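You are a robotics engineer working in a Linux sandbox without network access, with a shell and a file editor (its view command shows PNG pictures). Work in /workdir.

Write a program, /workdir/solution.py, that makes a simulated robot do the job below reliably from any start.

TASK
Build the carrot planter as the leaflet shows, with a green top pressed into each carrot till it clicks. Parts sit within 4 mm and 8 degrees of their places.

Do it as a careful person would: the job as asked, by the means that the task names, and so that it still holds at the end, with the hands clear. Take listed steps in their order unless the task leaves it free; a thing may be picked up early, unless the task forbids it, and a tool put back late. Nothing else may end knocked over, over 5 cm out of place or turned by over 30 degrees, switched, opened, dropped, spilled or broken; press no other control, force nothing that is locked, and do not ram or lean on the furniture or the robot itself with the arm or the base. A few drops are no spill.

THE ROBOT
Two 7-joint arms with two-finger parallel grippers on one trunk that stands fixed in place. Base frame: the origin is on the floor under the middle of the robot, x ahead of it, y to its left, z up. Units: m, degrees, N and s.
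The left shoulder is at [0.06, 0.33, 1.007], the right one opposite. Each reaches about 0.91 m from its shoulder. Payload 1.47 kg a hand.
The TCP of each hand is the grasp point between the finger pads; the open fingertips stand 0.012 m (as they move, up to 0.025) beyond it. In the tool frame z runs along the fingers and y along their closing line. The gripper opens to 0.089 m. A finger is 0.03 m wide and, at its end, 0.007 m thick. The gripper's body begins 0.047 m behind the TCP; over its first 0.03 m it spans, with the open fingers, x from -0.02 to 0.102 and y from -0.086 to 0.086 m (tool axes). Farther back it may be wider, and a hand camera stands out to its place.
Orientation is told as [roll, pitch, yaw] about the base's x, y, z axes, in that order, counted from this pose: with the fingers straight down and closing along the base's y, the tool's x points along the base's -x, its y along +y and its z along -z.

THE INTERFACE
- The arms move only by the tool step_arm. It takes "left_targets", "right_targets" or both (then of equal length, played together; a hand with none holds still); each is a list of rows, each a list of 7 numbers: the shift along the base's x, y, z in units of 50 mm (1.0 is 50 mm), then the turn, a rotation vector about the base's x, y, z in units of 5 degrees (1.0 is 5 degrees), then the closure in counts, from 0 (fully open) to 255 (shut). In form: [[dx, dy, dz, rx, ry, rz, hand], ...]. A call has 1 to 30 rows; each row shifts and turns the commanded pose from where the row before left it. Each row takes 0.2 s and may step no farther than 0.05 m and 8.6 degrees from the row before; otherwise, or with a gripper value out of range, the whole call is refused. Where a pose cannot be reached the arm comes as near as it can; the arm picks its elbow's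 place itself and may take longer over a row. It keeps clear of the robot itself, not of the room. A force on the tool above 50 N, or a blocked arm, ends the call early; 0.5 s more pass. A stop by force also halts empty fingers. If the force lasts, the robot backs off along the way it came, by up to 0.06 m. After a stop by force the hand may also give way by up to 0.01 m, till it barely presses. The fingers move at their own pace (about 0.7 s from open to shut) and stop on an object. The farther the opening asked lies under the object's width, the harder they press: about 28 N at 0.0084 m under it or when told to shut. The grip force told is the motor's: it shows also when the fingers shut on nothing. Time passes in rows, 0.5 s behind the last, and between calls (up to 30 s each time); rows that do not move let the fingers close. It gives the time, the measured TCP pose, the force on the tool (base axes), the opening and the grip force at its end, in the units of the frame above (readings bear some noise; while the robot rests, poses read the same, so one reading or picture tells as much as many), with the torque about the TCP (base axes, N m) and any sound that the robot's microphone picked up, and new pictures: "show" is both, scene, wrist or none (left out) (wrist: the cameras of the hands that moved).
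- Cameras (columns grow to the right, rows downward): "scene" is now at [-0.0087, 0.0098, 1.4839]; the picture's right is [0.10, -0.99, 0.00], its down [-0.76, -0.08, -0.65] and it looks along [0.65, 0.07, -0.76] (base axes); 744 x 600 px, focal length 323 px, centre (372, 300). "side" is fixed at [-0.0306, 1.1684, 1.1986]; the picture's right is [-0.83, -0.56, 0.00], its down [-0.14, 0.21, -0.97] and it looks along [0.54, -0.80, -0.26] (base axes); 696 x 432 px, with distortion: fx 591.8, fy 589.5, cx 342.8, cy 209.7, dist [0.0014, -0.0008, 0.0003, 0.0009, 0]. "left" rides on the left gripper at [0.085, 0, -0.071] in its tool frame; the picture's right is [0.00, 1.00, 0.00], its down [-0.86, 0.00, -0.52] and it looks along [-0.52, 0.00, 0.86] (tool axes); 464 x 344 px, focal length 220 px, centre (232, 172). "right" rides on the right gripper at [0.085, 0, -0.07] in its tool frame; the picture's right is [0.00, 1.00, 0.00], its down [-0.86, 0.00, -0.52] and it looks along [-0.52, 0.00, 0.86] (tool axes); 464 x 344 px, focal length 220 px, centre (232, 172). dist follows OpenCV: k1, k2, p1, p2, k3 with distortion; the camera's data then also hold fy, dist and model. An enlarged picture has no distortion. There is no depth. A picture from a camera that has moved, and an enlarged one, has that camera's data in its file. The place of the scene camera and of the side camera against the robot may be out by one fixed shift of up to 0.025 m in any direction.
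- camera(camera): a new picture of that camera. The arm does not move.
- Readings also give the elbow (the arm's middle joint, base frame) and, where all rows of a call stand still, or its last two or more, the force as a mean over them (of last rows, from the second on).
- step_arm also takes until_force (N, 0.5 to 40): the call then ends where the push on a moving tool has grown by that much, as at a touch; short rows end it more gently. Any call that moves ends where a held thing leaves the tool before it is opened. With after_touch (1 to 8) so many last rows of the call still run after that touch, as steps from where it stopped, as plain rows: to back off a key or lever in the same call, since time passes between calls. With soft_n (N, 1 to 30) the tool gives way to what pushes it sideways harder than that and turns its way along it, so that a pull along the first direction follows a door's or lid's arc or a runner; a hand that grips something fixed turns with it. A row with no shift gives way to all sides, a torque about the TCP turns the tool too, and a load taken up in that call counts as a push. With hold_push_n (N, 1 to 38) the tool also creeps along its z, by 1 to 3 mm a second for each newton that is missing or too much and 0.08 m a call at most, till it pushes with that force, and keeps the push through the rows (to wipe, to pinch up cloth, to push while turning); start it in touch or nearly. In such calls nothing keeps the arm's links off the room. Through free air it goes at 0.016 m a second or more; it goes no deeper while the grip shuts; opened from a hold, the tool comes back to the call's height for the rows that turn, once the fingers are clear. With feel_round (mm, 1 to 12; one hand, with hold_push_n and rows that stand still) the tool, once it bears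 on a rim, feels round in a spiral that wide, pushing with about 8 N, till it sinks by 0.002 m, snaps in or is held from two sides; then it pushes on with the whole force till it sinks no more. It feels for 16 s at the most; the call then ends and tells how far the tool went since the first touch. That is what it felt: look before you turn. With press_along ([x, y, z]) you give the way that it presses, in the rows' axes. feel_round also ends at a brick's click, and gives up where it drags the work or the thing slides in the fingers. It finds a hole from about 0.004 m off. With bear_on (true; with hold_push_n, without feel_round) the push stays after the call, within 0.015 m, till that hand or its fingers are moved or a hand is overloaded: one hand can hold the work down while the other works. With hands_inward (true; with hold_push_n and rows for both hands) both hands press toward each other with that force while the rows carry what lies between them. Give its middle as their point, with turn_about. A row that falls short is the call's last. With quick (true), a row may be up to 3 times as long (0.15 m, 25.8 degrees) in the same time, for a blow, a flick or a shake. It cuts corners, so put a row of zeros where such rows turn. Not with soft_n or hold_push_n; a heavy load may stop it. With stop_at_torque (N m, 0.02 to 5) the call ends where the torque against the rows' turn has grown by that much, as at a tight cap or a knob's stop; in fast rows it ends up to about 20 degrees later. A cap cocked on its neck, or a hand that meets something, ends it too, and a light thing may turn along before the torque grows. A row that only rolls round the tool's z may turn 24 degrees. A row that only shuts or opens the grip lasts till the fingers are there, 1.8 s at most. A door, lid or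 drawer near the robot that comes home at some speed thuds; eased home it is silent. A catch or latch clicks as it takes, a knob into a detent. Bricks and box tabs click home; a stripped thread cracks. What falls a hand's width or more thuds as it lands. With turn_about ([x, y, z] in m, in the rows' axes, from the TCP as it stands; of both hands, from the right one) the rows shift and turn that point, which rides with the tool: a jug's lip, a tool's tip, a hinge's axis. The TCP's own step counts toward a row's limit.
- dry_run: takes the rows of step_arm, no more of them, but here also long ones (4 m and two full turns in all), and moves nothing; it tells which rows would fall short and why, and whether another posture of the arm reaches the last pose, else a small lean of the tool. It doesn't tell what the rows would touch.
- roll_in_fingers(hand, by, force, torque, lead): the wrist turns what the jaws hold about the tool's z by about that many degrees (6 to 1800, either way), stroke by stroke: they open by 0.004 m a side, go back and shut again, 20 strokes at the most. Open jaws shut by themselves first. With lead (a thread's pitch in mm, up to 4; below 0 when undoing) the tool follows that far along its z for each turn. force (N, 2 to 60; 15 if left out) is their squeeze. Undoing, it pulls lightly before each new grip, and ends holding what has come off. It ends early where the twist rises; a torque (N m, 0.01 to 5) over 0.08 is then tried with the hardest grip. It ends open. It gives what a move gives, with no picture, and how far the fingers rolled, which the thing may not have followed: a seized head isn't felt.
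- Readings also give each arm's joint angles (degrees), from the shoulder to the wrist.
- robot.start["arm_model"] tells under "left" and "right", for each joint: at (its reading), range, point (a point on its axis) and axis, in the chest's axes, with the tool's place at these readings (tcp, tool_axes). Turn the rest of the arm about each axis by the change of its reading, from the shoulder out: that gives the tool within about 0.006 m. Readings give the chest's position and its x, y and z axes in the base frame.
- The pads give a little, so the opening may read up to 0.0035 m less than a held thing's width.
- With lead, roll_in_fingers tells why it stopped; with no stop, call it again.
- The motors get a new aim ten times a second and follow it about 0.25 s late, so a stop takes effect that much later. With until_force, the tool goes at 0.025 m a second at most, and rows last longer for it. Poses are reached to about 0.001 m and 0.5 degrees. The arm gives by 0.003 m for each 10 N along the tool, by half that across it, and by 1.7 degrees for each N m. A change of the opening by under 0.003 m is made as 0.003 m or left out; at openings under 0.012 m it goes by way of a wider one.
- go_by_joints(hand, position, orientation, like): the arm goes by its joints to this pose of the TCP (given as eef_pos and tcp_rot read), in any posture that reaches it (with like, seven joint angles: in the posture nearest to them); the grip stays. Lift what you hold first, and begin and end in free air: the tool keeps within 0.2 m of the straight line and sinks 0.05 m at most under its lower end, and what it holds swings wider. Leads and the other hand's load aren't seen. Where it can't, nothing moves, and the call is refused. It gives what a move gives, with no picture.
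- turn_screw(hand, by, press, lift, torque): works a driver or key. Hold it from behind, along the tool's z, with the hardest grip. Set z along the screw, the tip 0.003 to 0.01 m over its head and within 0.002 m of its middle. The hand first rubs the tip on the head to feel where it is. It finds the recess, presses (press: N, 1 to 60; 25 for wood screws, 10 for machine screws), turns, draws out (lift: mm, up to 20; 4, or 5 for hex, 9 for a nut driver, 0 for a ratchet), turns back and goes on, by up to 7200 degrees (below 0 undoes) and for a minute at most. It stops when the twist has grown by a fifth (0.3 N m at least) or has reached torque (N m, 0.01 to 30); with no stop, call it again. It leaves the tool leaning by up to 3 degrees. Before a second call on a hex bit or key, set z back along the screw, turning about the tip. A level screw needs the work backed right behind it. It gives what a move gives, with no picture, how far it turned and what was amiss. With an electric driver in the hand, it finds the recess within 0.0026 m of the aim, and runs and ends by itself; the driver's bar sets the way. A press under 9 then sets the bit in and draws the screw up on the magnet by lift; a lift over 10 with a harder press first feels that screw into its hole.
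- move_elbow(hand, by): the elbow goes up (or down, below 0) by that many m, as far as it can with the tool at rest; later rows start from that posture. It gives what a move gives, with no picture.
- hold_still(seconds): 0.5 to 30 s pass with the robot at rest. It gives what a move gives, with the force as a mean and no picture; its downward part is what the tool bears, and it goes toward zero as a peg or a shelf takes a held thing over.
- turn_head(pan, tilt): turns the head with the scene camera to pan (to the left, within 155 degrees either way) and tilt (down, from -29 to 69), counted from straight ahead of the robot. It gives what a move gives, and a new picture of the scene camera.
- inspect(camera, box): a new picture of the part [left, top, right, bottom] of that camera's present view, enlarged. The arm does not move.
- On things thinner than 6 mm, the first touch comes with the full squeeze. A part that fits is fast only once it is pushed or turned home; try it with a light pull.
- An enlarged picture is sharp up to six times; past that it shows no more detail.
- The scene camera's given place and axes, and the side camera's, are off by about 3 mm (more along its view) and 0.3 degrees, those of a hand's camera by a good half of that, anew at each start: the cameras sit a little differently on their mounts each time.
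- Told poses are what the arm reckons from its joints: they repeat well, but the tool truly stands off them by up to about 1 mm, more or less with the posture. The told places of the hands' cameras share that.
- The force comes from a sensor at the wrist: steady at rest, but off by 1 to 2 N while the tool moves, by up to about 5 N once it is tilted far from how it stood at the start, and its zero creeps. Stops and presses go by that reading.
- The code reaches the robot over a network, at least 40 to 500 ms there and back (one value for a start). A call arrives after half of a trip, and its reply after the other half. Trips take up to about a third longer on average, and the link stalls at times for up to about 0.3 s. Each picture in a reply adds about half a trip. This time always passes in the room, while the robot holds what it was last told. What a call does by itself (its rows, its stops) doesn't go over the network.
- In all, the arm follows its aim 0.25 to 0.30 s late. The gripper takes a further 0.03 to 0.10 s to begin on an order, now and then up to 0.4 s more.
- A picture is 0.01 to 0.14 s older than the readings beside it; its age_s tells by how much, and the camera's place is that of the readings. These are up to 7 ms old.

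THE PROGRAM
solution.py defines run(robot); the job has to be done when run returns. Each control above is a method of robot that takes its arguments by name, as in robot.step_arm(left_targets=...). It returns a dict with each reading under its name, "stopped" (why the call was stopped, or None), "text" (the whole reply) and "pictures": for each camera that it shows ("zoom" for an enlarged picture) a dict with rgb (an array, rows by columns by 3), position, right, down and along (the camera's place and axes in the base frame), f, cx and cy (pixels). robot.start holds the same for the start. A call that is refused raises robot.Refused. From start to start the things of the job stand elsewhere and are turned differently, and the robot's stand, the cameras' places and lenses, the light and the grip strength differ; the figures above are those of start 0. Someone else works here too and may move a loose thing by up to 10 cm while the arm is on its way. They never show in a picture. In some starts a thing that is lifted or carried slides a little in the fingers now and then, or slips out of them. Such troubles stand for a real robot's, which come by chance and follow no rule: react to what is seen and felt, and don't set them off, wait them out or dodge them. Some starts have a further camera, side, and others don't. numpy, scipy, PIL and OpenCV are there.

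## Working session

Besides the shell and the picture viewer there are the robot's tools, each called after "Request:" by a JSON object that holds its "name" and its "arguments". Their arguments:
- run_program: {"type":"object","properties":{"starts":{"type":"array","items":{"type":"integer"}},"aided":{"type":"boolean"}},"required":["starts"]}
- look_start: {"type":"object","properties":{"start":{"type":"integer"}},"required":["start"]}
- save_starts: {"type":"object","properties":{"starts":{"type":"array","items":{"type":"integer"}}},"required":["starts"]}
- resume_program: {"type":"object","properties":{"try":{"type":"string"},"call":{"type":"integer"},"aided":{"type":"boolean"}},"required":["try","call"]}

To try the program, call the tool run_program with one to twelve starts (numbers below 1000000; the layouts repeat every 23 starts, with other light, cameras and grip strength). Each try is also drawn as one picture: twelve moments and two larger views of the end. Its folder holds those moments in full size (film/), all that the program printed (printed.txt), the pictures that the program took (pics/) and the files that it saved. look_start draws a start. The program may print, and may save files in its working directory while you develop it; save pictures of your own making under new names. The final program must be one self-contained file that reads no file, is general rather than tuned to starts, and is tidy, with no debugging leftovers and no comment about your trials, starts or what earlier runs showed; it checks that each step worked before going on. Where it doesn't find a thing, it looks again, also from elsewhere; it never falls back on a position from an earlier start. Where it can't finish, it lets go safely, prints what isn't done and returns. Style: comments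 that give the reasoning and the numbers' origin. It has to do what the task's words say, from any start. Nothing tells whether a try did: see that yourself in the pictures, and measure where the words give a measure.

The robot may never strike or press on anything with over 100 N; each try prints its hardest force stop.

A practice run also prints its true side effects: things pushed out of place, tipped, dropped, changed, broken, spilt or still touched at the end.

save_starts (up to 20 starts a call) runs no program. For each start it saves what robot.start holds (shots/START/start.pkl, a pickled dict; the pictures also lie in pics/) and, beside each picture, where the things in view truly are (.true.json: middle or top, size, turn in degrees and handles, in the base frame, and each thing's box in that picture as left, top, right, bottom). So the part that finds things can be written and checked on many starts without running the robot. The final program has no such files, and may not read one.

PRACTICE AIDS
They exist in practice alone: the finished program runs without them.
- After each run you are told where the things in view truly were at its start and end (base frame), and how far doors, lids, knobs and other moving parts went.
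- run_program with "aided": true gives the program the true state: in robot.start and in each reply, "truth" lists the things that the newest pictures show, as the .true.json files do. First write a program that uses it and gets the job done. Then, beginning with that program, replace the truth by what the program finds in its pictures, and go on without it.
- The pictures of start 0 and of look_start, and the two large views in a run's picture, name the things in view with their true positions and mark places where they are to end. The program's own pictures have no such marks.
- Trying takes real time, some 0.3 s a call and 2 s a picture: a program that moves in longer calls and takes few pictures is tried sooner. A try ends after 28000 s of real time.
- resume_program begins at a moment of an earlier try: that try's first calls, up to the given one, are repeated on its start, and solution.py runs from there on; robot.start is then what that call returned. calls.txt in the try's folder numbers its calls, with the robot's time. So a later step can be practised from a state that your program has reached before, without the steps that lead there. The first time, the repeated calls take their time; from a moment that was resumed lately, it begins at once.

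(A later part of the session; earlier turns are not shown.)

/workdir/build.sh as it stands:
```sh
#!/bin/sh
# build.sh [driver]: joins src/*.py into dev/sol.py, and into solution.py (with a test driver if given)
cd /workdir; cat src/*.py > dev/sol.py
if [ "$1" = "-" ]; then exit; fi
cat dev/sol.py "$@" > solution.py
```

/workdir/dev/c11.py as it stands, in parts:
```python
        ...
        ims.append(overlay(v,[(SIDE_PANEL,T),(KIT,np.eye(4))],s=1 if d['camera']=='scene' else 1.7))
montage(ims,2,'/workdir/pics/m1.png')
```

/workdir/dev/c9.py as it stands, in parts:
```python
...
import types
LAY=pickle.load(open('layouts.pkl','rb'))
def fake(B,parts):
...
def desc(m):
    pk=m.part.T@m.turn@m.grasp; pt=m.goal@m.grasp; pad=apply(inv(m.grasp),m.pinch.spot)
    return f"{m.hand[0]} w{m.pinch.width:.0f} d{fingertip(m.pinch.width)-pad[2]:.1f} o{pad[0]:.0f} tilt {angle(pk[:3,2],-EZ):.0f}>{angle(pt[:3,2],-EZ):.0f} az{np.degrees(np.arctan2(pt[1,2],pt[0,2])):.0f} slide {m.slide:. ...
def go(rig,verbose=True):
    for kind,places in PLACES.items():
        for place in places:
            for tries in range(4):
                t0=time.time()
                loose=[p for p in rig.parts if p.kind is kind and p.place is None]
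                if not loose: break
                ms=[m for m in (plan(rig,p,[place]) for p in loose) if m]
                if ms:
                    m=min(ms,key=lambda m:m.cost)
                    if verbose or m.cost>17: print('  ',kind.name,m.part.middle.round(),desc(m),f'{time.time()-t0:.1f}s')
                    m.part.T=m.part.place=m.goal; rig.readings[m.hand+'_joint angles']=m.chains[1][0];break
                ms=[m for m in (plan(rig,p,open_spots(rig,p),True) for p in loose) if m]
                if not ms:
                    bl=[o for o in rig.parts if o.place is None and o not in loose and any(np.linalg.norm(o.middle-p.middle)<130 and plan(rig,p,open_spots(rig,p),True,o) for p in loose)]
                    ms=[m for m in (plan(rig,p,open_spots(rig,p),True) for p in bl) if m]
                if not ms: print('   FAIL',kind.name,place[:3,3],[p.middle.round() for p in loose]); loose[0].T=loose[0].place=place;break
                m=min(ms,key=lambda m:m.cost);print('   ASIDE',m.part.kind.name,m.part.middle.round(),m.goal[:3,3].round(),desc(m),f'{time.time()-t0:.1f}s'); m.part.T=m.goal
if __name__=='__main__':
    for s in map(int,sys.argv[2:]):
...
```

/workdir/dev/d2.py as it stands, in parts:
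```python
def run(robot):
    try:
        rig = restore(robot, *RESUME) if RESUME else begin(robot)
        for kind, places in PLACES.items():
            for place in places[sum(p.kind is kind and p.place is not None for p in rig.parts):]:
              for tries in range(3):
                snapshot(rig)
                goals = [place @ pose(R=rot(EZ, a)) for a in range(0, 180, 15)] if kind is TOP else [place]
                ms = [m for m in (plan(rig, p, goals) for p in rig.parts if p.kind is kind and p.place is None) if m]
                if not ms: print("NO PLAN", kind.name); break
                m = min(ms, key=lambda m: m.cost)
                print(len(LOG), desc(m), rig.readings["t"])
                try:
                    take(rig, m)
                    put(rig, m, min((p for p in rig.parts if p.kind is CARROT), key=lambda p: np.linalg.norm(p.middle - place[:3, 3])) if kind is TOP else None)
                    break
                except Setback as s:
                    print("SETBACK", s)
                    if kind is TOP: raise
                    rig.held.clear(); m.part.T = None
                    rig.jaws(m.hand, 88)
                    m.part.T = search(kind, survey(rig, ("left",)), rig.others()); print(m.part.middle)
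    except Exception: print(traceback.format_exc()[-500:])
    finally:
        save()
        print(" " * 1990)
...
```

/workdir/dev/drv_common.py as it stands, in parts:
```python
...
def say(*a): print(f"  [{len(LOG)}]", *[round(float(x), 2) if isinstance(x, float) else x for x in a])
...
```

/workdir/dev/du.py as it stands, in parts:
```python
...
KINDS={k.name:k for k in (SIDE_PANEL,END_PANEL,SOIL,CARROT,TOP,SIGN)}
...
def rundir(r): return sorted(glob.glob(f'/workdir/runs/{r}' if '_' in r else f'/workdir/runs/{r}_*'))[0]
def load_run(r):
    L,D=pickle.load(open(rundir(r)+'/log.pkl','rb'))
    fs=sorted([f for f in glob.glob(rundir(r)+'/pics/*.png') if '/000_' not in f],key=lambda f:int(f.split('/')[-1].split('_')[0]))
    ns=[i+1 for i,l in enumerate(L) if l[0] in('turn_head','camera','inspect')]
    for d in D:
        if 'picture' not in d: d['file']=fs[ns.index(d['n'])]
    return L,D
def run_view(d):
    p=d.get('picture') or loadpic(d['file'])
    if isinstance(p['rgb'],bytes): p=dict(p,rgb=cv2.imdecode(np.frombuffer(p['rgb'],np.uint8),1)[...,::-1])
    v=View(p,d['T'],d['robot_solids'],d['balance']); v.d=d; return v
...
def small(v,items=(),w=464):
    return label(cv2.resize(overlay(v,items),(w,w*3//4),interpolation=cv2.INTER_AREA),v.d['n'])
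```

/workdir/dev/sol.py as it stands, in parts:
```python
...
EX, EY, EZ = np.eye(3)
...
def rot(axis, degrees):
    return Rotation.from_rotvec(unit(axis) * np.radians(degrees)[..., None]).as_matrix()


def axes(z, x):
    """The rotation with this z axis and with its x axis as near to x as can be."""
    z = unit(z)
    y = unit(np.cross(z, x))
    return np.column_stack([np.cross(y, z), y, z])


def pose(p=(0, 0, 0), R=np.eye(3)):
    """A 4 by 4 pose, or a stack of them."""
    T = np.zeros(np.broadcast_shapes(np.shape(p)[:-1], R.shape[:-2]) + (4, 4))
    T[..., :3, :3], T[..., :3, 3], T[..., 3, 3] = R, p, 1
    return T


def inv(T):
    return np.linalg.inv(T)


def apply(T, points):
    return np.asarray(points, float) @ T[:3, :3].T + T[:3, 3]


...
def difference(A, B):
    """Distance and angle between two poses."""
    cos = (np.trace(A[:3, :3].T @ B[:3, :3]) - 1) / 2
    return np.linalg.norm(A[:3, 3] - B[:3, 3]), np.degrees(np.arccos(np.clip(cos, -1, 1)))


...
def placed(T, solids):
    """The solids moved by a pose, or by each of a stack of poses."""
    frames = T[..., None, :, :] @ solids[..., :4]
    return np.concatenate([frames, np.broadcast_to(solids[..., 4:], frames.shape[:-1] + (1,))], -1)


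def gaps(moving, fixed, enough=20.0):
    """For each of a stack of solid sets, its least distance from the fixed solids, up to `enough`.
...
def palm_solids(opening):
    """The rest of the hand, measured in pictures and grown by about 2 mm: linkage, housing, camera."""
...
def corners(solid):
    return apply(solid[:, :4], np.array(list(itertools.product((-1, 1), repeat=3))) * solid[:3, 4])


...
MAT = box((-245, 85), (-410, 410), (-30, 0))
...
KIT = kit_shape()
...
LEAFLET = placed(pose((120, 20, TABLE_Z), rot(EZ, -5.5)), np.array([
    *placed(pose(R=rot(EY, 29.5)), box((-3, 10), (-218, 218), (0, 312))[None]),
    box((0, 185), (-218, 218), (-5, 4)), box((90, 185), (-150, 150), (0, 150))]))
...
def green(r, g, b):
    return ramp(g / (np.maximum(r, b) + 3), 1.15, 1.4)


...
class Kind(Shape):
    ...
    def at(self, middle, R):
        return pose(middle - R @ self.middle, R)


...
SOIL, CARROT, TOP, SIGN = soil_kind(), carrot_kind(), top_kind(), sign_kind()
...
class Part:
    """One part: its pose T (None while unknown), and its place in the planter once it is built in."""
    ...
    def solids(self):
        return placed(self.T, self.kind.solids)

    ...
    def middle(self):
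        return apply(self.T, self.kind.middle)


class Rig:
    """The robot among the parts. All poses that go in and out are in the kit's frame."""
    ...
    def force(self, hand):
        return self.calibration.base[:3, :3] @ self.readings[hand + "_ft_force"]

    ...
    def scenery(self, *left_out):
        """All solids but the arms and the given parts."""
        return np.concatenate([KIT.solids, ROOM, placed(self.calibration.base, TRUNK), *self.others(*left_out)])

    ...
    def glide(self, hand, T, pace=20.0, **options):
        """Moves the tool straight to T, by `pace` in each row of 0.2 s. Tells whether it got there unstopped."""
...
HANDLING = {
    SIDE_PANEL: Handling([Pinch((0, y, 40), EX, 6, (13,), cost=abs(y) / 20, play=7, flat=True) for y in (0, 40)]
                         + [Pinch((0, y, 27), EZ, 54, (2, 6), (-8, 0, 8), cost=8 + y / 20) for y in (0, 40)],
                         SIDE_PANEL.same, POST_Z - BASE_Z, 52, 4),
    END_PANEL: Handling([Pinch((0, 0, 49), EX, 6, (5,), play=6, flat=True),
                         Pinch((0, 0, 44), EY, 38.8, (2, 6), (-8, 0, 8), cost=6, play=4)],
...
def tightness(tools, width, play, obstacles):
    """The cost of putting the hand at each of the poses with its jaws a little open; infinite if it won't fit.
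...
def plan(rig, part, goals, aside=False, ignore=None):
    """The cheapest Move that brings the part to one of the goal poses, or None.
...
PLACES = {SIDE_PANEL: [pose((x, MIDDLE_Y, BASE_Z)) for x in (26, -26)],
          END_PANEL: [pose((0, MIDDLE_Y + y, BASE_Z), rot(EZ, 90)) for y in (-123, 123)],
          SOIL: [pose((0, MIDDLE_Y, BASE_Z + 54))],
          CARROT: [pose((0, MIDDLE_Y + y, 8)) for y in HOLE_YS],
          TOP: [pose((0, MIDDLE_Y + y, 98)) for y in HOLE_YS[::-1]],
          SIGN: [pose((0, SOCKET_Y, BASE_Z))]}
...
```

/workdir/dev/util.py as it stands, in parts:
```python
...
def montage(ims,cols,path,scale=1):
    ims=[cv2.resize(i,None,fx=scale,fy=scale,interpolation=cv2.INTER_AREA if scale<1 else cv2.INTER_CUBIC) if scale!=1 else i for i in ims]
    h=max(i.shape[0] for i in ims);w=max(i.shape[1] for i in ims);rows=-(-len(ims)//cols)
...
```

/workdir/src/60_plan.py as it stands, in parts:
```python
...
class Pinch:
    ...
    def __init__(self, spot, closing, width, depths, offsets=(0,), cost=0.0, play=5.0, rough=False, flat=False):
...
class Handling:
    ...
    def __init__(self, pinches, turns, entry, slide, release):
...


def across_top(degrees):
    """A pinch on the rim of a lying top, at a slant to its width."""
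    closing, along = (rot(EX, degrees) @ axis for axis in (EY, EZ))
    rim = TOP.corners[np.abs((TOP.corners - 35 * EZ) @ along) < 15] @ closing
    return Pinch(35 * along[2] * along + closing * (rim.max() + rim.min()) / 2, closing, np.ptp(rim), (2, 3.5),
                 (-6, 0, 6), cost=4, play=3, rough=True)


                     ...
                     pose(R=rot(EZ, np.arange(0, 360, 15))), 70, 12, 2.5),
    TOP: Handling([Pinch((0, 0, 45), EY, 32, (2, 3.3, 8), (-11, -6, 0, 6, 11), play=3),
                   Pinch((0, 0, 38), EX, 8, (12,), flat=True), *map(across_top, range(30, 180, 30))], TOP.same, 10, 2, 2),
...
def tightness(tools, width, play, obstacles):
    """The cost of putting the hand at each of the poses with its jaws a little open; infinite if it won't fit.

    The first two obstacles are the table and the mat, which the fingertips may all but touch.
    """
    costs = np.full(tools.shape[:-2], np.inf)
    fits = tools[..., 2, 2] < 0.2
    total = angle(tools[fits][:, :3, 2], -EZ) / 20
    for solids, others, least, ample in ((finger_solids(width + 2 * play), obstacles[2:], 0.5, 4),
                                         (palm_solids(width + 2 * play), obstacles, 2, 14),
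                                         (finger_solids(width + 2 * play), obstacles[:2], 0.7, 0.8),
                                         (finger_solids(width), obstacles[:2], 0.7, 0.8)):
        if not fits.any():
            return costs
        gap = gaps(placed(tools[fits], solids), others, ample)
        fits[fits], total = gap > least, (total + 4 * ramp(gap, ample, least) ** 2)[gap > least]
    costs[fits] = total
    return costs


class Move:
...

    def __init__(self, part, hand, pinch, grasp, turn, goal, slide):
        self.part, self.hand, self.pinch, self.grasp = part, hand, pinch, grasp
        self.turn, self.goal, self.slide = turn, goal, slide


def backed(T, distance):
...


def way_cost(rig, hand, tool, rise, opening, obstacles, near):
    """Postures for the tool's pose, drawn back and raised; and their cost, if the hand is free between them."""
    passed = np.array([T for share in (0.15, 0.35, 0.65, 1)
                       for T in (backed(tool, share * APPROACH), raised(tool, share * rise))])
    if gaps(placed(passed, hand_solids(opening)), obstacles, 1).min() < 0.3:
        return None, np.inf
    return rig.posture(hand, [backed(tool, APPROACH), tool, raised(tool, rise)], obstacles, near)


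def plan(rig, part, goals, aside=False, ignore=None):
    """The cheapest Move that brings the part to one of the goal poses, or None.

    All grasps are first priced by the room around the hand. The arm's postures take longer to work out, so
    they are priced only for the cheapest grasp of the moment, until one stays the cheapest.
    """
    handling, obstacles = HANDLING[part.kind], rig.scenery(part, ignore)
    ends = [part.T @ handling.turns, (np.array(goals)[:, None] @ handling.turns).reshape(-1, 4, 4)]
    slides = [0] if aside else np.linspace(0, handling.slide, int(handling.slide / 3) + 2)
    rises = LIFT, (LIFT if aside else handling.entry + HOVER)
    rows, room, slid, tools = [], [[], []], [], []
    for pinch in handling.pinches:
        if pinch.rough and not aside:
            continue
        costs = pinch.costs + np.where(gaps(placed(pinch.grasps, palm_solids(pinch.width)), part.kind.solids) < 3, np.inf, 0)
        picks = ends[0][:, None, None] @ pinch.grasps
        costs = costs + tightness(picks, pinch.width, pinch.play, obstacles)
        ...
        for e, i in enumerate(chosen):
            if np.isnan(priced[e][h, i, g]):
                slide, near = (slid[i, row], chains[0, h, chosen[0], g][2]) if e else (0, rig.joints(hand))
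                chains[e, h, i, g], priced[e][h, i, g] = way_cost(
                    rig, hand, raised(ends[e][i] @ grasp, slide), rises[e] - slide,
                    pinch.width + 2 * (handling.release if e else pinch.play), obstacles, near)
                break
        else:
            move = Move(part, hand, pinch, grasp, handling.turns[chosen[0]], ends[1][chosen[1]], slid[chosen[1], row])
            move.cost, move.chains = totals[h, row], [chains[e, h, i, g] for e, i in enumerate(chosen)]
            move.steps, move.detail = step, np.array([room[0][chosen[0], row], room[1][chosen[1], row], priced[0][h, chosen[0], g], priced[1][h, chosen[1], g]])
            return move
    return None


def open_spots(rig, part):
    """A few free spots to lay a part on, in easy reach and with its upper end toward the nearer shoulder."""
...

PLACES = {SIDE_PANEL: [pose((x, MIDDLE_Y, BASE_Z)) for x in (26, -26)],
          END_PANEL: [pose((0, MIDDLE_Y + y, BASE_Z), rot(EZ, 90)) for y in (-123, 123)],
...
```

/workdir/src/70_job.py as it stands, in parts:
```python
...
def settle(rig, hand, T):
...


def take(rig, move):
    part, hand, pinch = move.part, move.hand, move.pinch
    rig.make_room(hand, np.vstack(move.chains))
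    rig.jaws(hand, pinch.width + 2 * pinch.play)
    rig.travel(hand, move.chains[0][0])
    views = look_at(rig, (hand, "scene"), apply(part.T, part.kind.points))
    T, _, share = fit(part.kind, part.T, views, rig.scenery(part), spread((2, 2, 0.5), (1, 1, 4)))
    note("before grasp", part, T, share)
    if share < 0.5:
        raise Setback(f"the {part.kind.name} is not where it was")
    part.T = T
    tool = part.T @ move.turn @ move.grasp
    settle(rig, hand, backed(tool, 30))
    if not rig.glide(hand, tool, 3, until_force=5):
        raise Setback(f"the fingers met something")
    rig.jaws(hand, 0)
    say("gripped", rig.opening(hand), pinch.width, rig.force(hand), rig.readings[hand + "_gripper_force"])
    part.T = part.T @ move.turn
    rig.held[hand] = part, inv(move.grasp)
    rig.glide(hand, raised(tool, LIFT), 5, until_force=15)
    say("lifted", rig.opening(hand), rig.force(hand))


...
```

```bash
cd /workdir/dev && cat >> du.py <<'E'
import types
def state(run,n):
    S=pickle.load(open(rundir(run)+'/states.pkl','rb'));s=S[n];parts=[]
    for d in s['parts']:
        parts.append(Part(KINDS[d['kind']]));vars(parts[-1]).update(dict(d,kind=KINDS[d['kind']]))
    L=pickle.load(open(rundir(run)+'/log.pkl','rb'))[0]
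    r=[l[2] for l in L[:n] if 'left_eef_pos' in l[2]] or [l[2] for l in L[::-1] if 'left_eef_pos' in l[2]]
    rig=Rig(types.SimpleNamespace(start=dict(r[-1],pictures=S['lenses'])),parts)
    vars(rig.calibration).update(s['cal']);rig.held={h:(parts[i],seat) for h,(i,seat) in s['held'].items()}
    return rig
E
cat > c13.py <<'E'
from du import *
rig=state('016',320)
pin=HANDLING[TOP].pinches[0]
print('palm',(gaps(placed(pin.grasps, palm_solids(pin.width)), TOP.solids)).max(1))
for p in rig.parts:
    if p.kind is TOP:
        ob=rig.scenery(p)
        c=tightness(p.T@pin.grasps,32,3,ob)
        print(p.middle,p.T[:3,2],p.T[2,1].round(2),'spot',apply(p.T,pin.spot)); print('  ',' '.join(f'{x:.0f}' if x<99 else '-' for x in c.min(1)))
for a in range(0,180,30):
    c=tightness(PLACES[TOP][0]@pose(R=rot(EZ,a))@pin.grasps,32,2,ob);print(a,' '.join(f'{x:.0f}' if x<99 else '-' for x in c.min(1)))
print(pin.grasps[::9,0,:3,2])
import sol
w=sol.way_cost
def wc(*a):
    r=w(*a); print(a[1][0],a[2][:3,3].round(),a[2][:3,2],r[0] is None,round(r[1],1)); return r
sol.way_cost=wc
p=[p for p in rig.parts if p.kind is TOP and p.middle[0]<-100][0]
print(plan(rig,p,[PLACES[TOP][0] @ pose(R=rot(EZ, a)) for a in range(0, 180, 15)]))
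E
python c13.py | head -50
```

```text
palm [20.   20.   20.   20.   20.   20.   20.   20.   20.   20.   20.   20.   20.   20.   20.   20.   20.   20.   20.   20.   20.   20.   20.   20.   19.58 16.95 15.47 15.57
 15.47 16.95 19.58 20.   20.   20.   20.   20.  ]
[-148.05 -260.26    5.76] [-0.41 -0.91 -0.05] 0.07 spot [-154.14 -273.96    5.02]
   - - - - - - - - - - - - - - - - - - - - - - - - - - - - - - - - - - - -
[-143.95 -327.28    5.99] [-0.29 -0.95 -0.06] 0.07 spot [-148.37 -341.59    5.08]
   - - - - - - - - - - - - - - - - - - - - - - - - - - - - - - - - - - - -
[  -9.5  -348.12    6.41] [ 0.3   0.95 -0.05] 0.01 spot [  -5.   -333.84    5.63]
   - - - - - - - - - - - - - - - - - - - - - - - - - - - - - - - - - - - -
[  98.1  -281.13    1.58] [-0.83  0.53  0.17] 0.1 spot [  85.68 -273.12    4.13]
   2 - - - - - - - - - - - - - - - - - - - - - - - - - - - - - - - - - - -
[ 123.28 -353.16   -1.77] [ 0.87  0.5  -0.06] 0.07 spot [ 136.26 -345.69   -2.74]
   0 4 - - - - - - - - - - - - - - - - - - - - - - - - - - - - - - - - - 0
0 4 4 4 3 2 2 2 1 0 0 0 1 1 2 2 3 4 - - - - - - - - - - - - - - - - - - 5
30 4 4 4 3 2 2 2 1 0 0 0 1 1 2 2 3 4 4 5 - - - - - - - - - - - - - - - - 5
60 - 5 4 3 2 2 2 1 0 0 0 1 1 2 2 3 4 4 4 5 - - - - - - - - - - - - - - - -
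90 - - - 7 2 2 2 1 0 0 0 1 1 2 2 3 4 4 4 5 - - - - - - - - - - - - - - - -
120 8 4 4 3 2 2 2 1 0 0 0 1 1 2 2 3 4 4 4 5 - - - - - - - - - - - - - - - -
150 - 4 4 3 2 2 2 1 0 0 0 1 1 2 2 3 4 4 4 5 - - - - - - - - - - - - - - - -
[[ 1.  0.  0.]
 [ 0.  0. -1.]
 [-1.  0. -0.]
 [-0.  0.  1.]]
None
```

```bash
cd /workdir && python - <<'E'
p='src/60_plan.py'; s=open(p).read()
s=s.replace("(2, 3.3, 8), (-11, -6, 0, 6, 11)","(2, 3.5, 5, 9), (-11, -6, 0, 6, 11)").replace("np.ptp(rim), (2, 3.5),","np.ptp(rim), (2, 3.5, 5),")
s=s.replace("obstacles[:2], 0.7, 0.8)","obstacles[:2], -0.7, -0.6)")
s=s.replace("def way_cost(","""def levelled(part):
    \"\"\"The pose to grasp a part by. A lying carrot or top may be rolled about its length; the jaws needn't be.\"\"\"
    x, y, z = part.T[2, :3]
    if abs(z) < 0.7 and (part.kind is CARROT or part.kind is TOP and abs(y) < 0.17):
        return part.kind.at(part.middle, axes(part.T[:3, 2], np.copysign(1, x) * EZ))
    return part.T


def way_cost(""")
s=s.replace("ends = [part.T @ handling.turns,","ends = [levelled(part) @ handling.turns,")
open(p,'w').write(s)
p='src/70_job.py'; s=open(p).read()
s=s.replace('''    tool = part.T @ move.turn @ move.grasp
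    settle(rig, hand, backed(tool, 30))
    if not rig.glide(hand, tool, 3, until_force=5):
''','''    part.T = levelled(part)
    tool = part.T @ move.turn @ move.grasp
    settle(rig, hand, backed(tool, 25))
    rig.glide(hand, tool, 1.6, until_force=2.5)
    say("short by", (inv(tool) @ rig.tool(hand))[:3, 3], rig.force(hand))
    if difference(rig.tool(hand), tool)[0] > 2.5:
''')
open(p,'w').write(s)
E
sed -i 's/^RESUME = .*/RESUME = ("016_start2", 320)/' dev/d2.py; sed -i 's/if not ms: print("NO PLAN", kind.name); break/if not ms: print("NO PLAN", kind.name); return/' dev/d2.py; ./build.sh dev/drv_common.py dev/d2.py; cd dev; sed -i 's/c=tightness(p.T@/c=tightness(levelled(p)@/' c13.py; python c13.py | sed -n '3~2p' | head -5;  python c13.py | tail -12
```

```text
[-148.05 -260.26    5.76] [-0.41 -0.91 -0.05] 0.07 spot [-154.14 -273.96    5.02]
[-143.95 -327.28    5.99] [-0.29 -0.95 -0.06] 0.07 spot [-148.37 -341.59    5.08]
[  -9.5  -348.12    6.41] [ 0.3   0.95 -0.05] 0.01 spot [  -5.   -333.84    5.63]
[  98.1  -281.13    1.58] [-0.83  0.53  0.17] 0.1 spot [  85.68 -273.12    4.13]
[ 123.28 -353.16   -1.77] [ 0.87  0.5  -0.06] 0.07 spot [ 136.26 -345.69   -2.74]
   0 1 1 2 2 3 4 - - - - - - - - - - - - - - - - - - - - - - - - - 3 3 1 0
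0 4 4 4 3 2 2 2 1 0 0 0 1 1 2 2 3 4 8 - - - - - - - - - - - - - - - - - 5
30 4 4 4 3 2 2 2 1 0 0 0 1 1 2 2 3 4 4 5 - - - - - - - - - - - - - - - - 5
60 - 5 4 3 2 2 2 1 0 0 0 1 1 2 2 3 4 4 4 5 - - - - - - - - - - - - - - - -
90 - - - 7 2 2 2 1 0 0 0 1 1 2 2 3 4 4 4 5 - - - - - - - - - - - - - - - -
120 8 4 4 3 2 2 2 1 0 0 0 1 1 2 2 3 4 4 4 5 - - - - - - - - - - - - - - - -
150 - 4 4 3 2 2 2 1 0 0 0 1 1 2 2 3 4 4 4 5 - - - - - - - - - - - - - - - -
[[ 1.  0.  0.]
 [ 0.  0. -1.]
 [-1.  0. -0.]
 [-0.  0.  1.]]
None
```

```bash
cd /workdir/dev; python c13.py | sed -n '4~2p' | head -5; cat > c14.py <<'E'
from du import *
LAY=pickle.load(open('layouts.pkl','rb'))
ims=[]
for s,(B,parts) in sorted(LAY.items()):
    im=np.full((420,400,3),230,np.uint8)
    px=lambda P:np.column_stack([-P[:,1]-150,190-P[:,0]]).astype(np.float32)
    def fill(P,c): cv2.fillConvexPoly(im,(cv2.convexHull(px(P))*16).astype(np.int32),c,cv2.LINE_AA,4)
    fill(corners(MAT),(90,100,130))
    for so in list(KIT.solids[2:])+[LEAFLET[1]]: fill(corners(so),(200,160,100))
    for n,T in parts:
        for pc in KINDS[n].pieces: fill(apply(T,pc),(0,160,0) if n=='top' else (60,30,0))
    cv2.putText(im,f'L{s} {inv(B)[:2,3].round()}',(5,410),0,.5,(255,0,0));ims.append(im)
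montage(ims,5,'/workdir/pics/m1.png',0.75)
E
python c14.py
```

```text
   - - - - - - - - - - - - - - - - - - - - - - - - - - - - - - - - - - - -
   - - - - - - - - - - - - - - - - - - - - - - - - - - - - - - - - - - - -
   - - - - - - - - - - - - - - - - - - - - - - - - - - - - - - - - - - - -
   - - - - - - - - - - - - - - - - - - - - - - - - - - - - - - - - - - - -
   0 1 1 2 2 3 4 - - - - - - - - - - - - - - - - - - - - - - - - - 3 3 1 0
```

View /workdir/pics/m1.png

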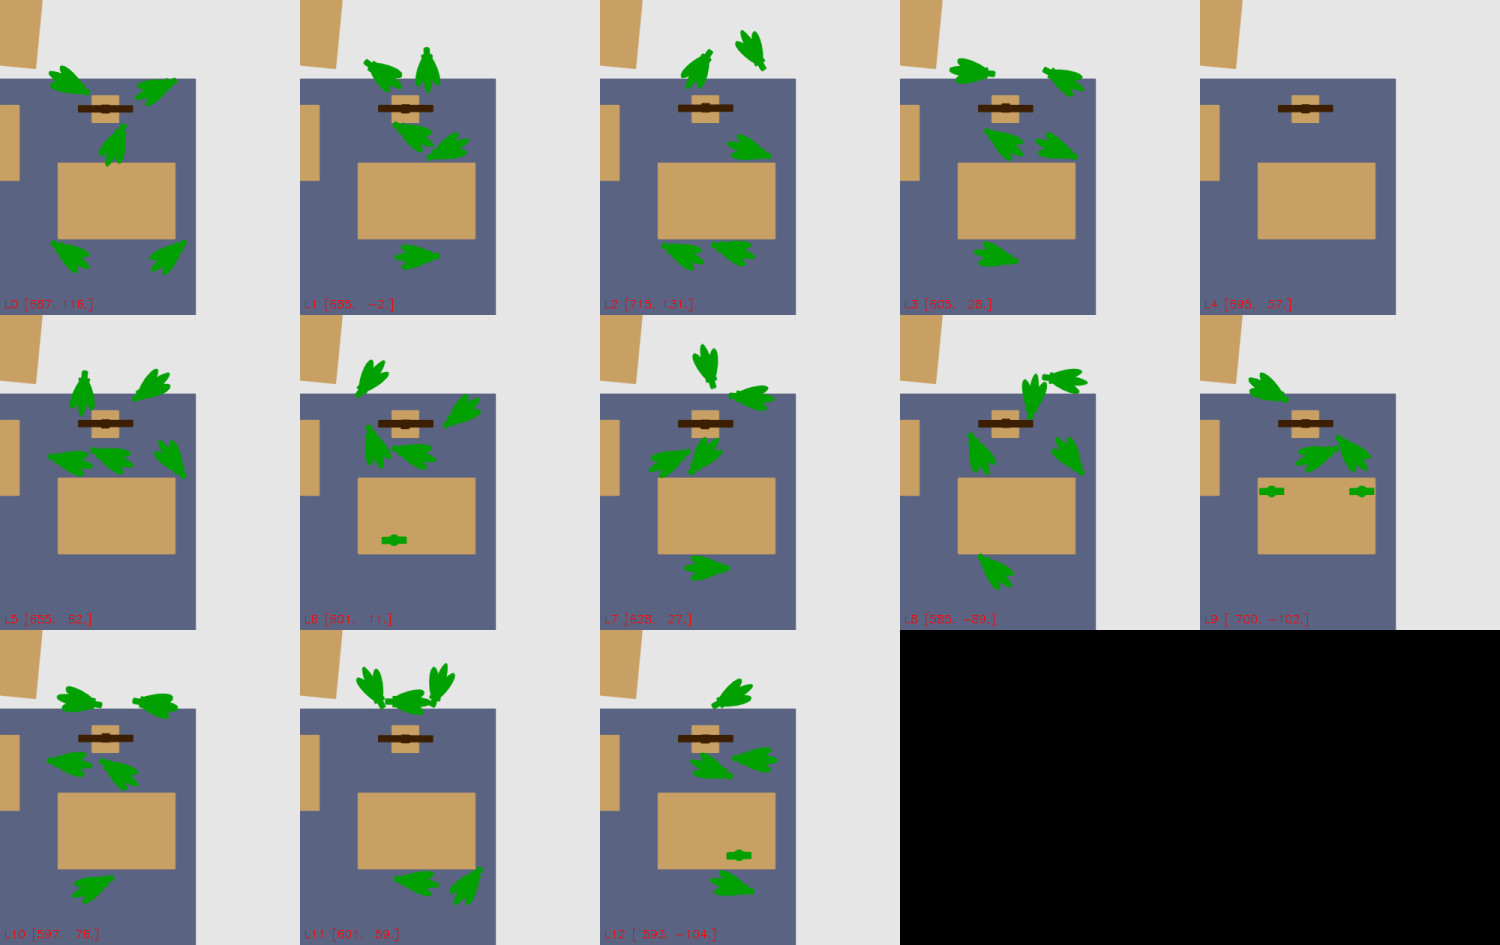

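```bash
cd /workdir && python - <<'E'
p='src/60_plan.py'; s=open(p).read()
s=s.replace("slides = [0] if aside else","slides = (0, 2, 5) if aside else")
s=s.replace('''    def __init__(self, part, hand, pinch, grasp, turn, goal, slide):''','''    def __init__(self, part, hand, pinch, grasp, turn, goal, slide, aside):''').replace("self.turn, self.goal, self.slide = turn, goal, slide","self.turn, self.goal, self.slide, self.aside = turn, goal, slide, aside").replace("slid[chosen[1], row])\n            move.cost","slid[chosen[1], row], aside)\n            move.cost")
s=s.replace("PLACES = {",'''def cheapest(moves):
    return min(filter(None, moves), key=lambda move: move.cost, default=None)


def choose(rig, kind, place):
    """The next Move toward filling a place: straight there, else into the open, else a neighbour out of the way."""
    loose = [part for part in rig.parts if part.place is None and part.T is not None]
    wanted = [part for part in loose if part.kind is kind]
    # A top may go in at any turn: it is squared up afterwards.
    goals = place @ pose(R=rot(EZ, np.arange(0, 180 if kind is TOP else 1, 20)))
    return (cheapest(plan(rig, part, goals) for part in wanted)
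            or cheapest(plan(rig, part, open_spots(rig, part), True) for part in wanted)
            or cheapest(plan(rig, other, open_spots(rig, other), True) for other in loose if other not in wanted
                        if any(np.linalg.norm(other.middle - part.middle) < 200
                               and plan(rig, part, open_spots(rig, part), True, other) for part in wanted)))


PLACES = {''')
open(p,'w').write(s)
E
./build.sh -; cd dev; python - <<'E'
s=open('c9.py').read()
a=s.index("                loose=[p for"); b=s.index("if __name__")
s=s[:a]+'''                m=choose(rig,kind,place)
                if not m: print('   FAIL',kind.name,place[:3,3],[p.middle.round() for p in rig.parts if p.kind is kind and p.place is None]); return
                if verbose or m.cost>17 or m.aside: print('  ','ASIDE'*m.aside,m.part.kind.name,m.part.middle.round(),m.goal[:2,3].round() if m.aside else '',desc(m),f'{time.time()-t0:.1f}s',flush=True)
                m.part.T=m.goal; rig.readings[m.hand+'_joint angles']=m.chains[1][0]
                if not m.aside: m.part.T=m.part.place=place; break
            else: print('   LOOP'); return
'''+s[b:]
open('c9.py','w').write(s)
E
(python c9.py v 2 | tail -n +12 | tr -s ' ' > o1.txt &  python - <<'E'
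from du import *
L,D=load_run('008_start96'); V=[run_view(d) for d in D][2:]
print([d['balance'] for d in D][-5:])
ims=[]
for v in V[4:8]+V[-1:]:
    ims.append(small(v,w=320))
for v in V[4:8]+V[-1:]:
    m=green(*np.moveaxis(v.rgb,-1,0)); ims.append(cv2.resize((m*255).astype(np.uint8),(320,240))[...,None].repeat(3,2))
montage(ims,5,'/workdir/pics/m1.png')
E
wait); cat o1.txt
```

```text
[array([0.83, 0.82, 0.83]), array([0.82, 0.81, 0.82]), array([1.02, 1.07, 1.16]), array([0.97, 1.  , 1.06]), array([0.94, 0.96, 1.02])]Traceback (most recent call last):
  File "/workdir/dev/c9.py", line 26, in <module>
    print('layout',s,inv(LAY[s][0])[:2,3].round()); go(fake(*LAY[s]),sys.argv[1]=='v')
                                                       ~~~~^^^^^^^^^
  File "/workdir/dev/c9.py", line 9, in fake
    rig=Rig(types.SimpleNamespace(start=st),P);rig.calibration.base=B;return rig
  File "/workdir/dev/sol.py", line 854, in __init__
    self.aims, self.closure = {hand: self.told(hand) for hand in HANDS}, dict.fromkeys(HANDS, 0)
                                     ~~~~~~~~~^^^^^^
  File "/workdir/dev/sol.py", line 872, in told
    R = Rotation.from_euler("xyz", self.readings[hand + "_tcp_rot"], degrees=True).as_matrix() @ FINGERS_DOWN
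                                   ~~~~~~~~~~~~~^^^^^^^^^^^^^^^^^^^
KeyError: 'left_tcp_rot'
```

View /workdir/pics/m1.png

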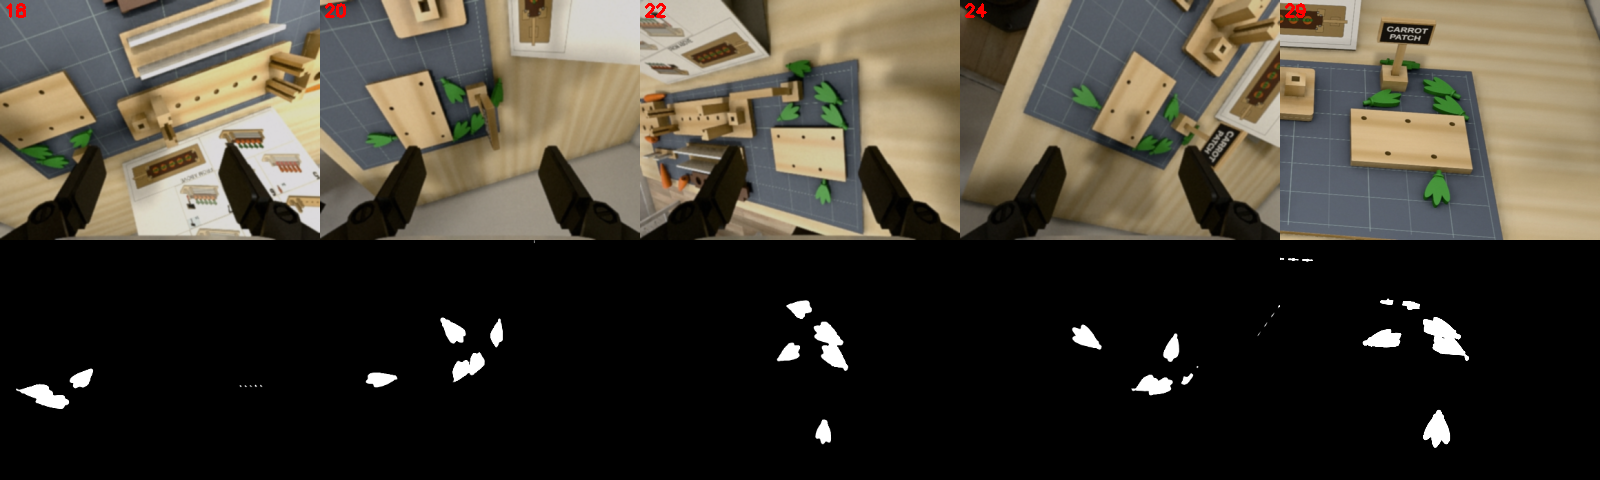

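```bash
cd /workdir && cat build.sh && wc -l src/* dev/*.py && ls runs
```

```text
#!/bin/sh
# build.sh [driver]: joins src/*.py into dev/sol.py, and into solution.py (with a test driver if given)
cd /workdir; cat src/*.py > dev/sol.py
if [ "$1" = "-" ]; then exit; fi
cat dev/sol.py "$@" > solution.py
   145 src/10_geometry.py
   140 src/20_arm.py
   208 src/30_models.py
   330 src/40_vision.py
   301 src/50_rig.py
    41 src/55_find.py
   222 src/60_plan.py
   103 src/70_job.py
    10 dev/c1.py
    17 dev/c10.py
    16 dev/c11.py
    23 dev/c12.py
    19 dev/c13.py
    13 dev/c14.py
    29 dev/c2.py
    39 dev/c3.py
    32 dev/c4.py
    24 dev/c5.py
    19 dev/c6.py
     6 dev/c7.py
    19 dev/c8.py
    26 dev/c9.py
    21 dev/calls.py
     8 dev/d1.py
    27 dev/d2.py
    13 dev/d3.py
    26 dev/d4.py
    86 dev/drv_common.py
    60 dev/du.py
    52 dev/explore_base.py
   125 dev/fitkit.py
    93 dev/kin.py
    29 dev/ov_arm.py
  1490 dev/sol.py
    28 dev/t1.py
    53 dev/t2.py
    67 dev/util.py
  3960 total
002_start0
003_start0
004_start7
005_start7
007_start2
007_start9
008_start12
008_start31
008_start33
008_start47
008_start5
008_start52
008_start57
008_start69
008_start7
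008_start72
008_start96
009_start2
010_start2
011_start2
012_start2
013_start2
014_start2
015_start2
016_start2
```

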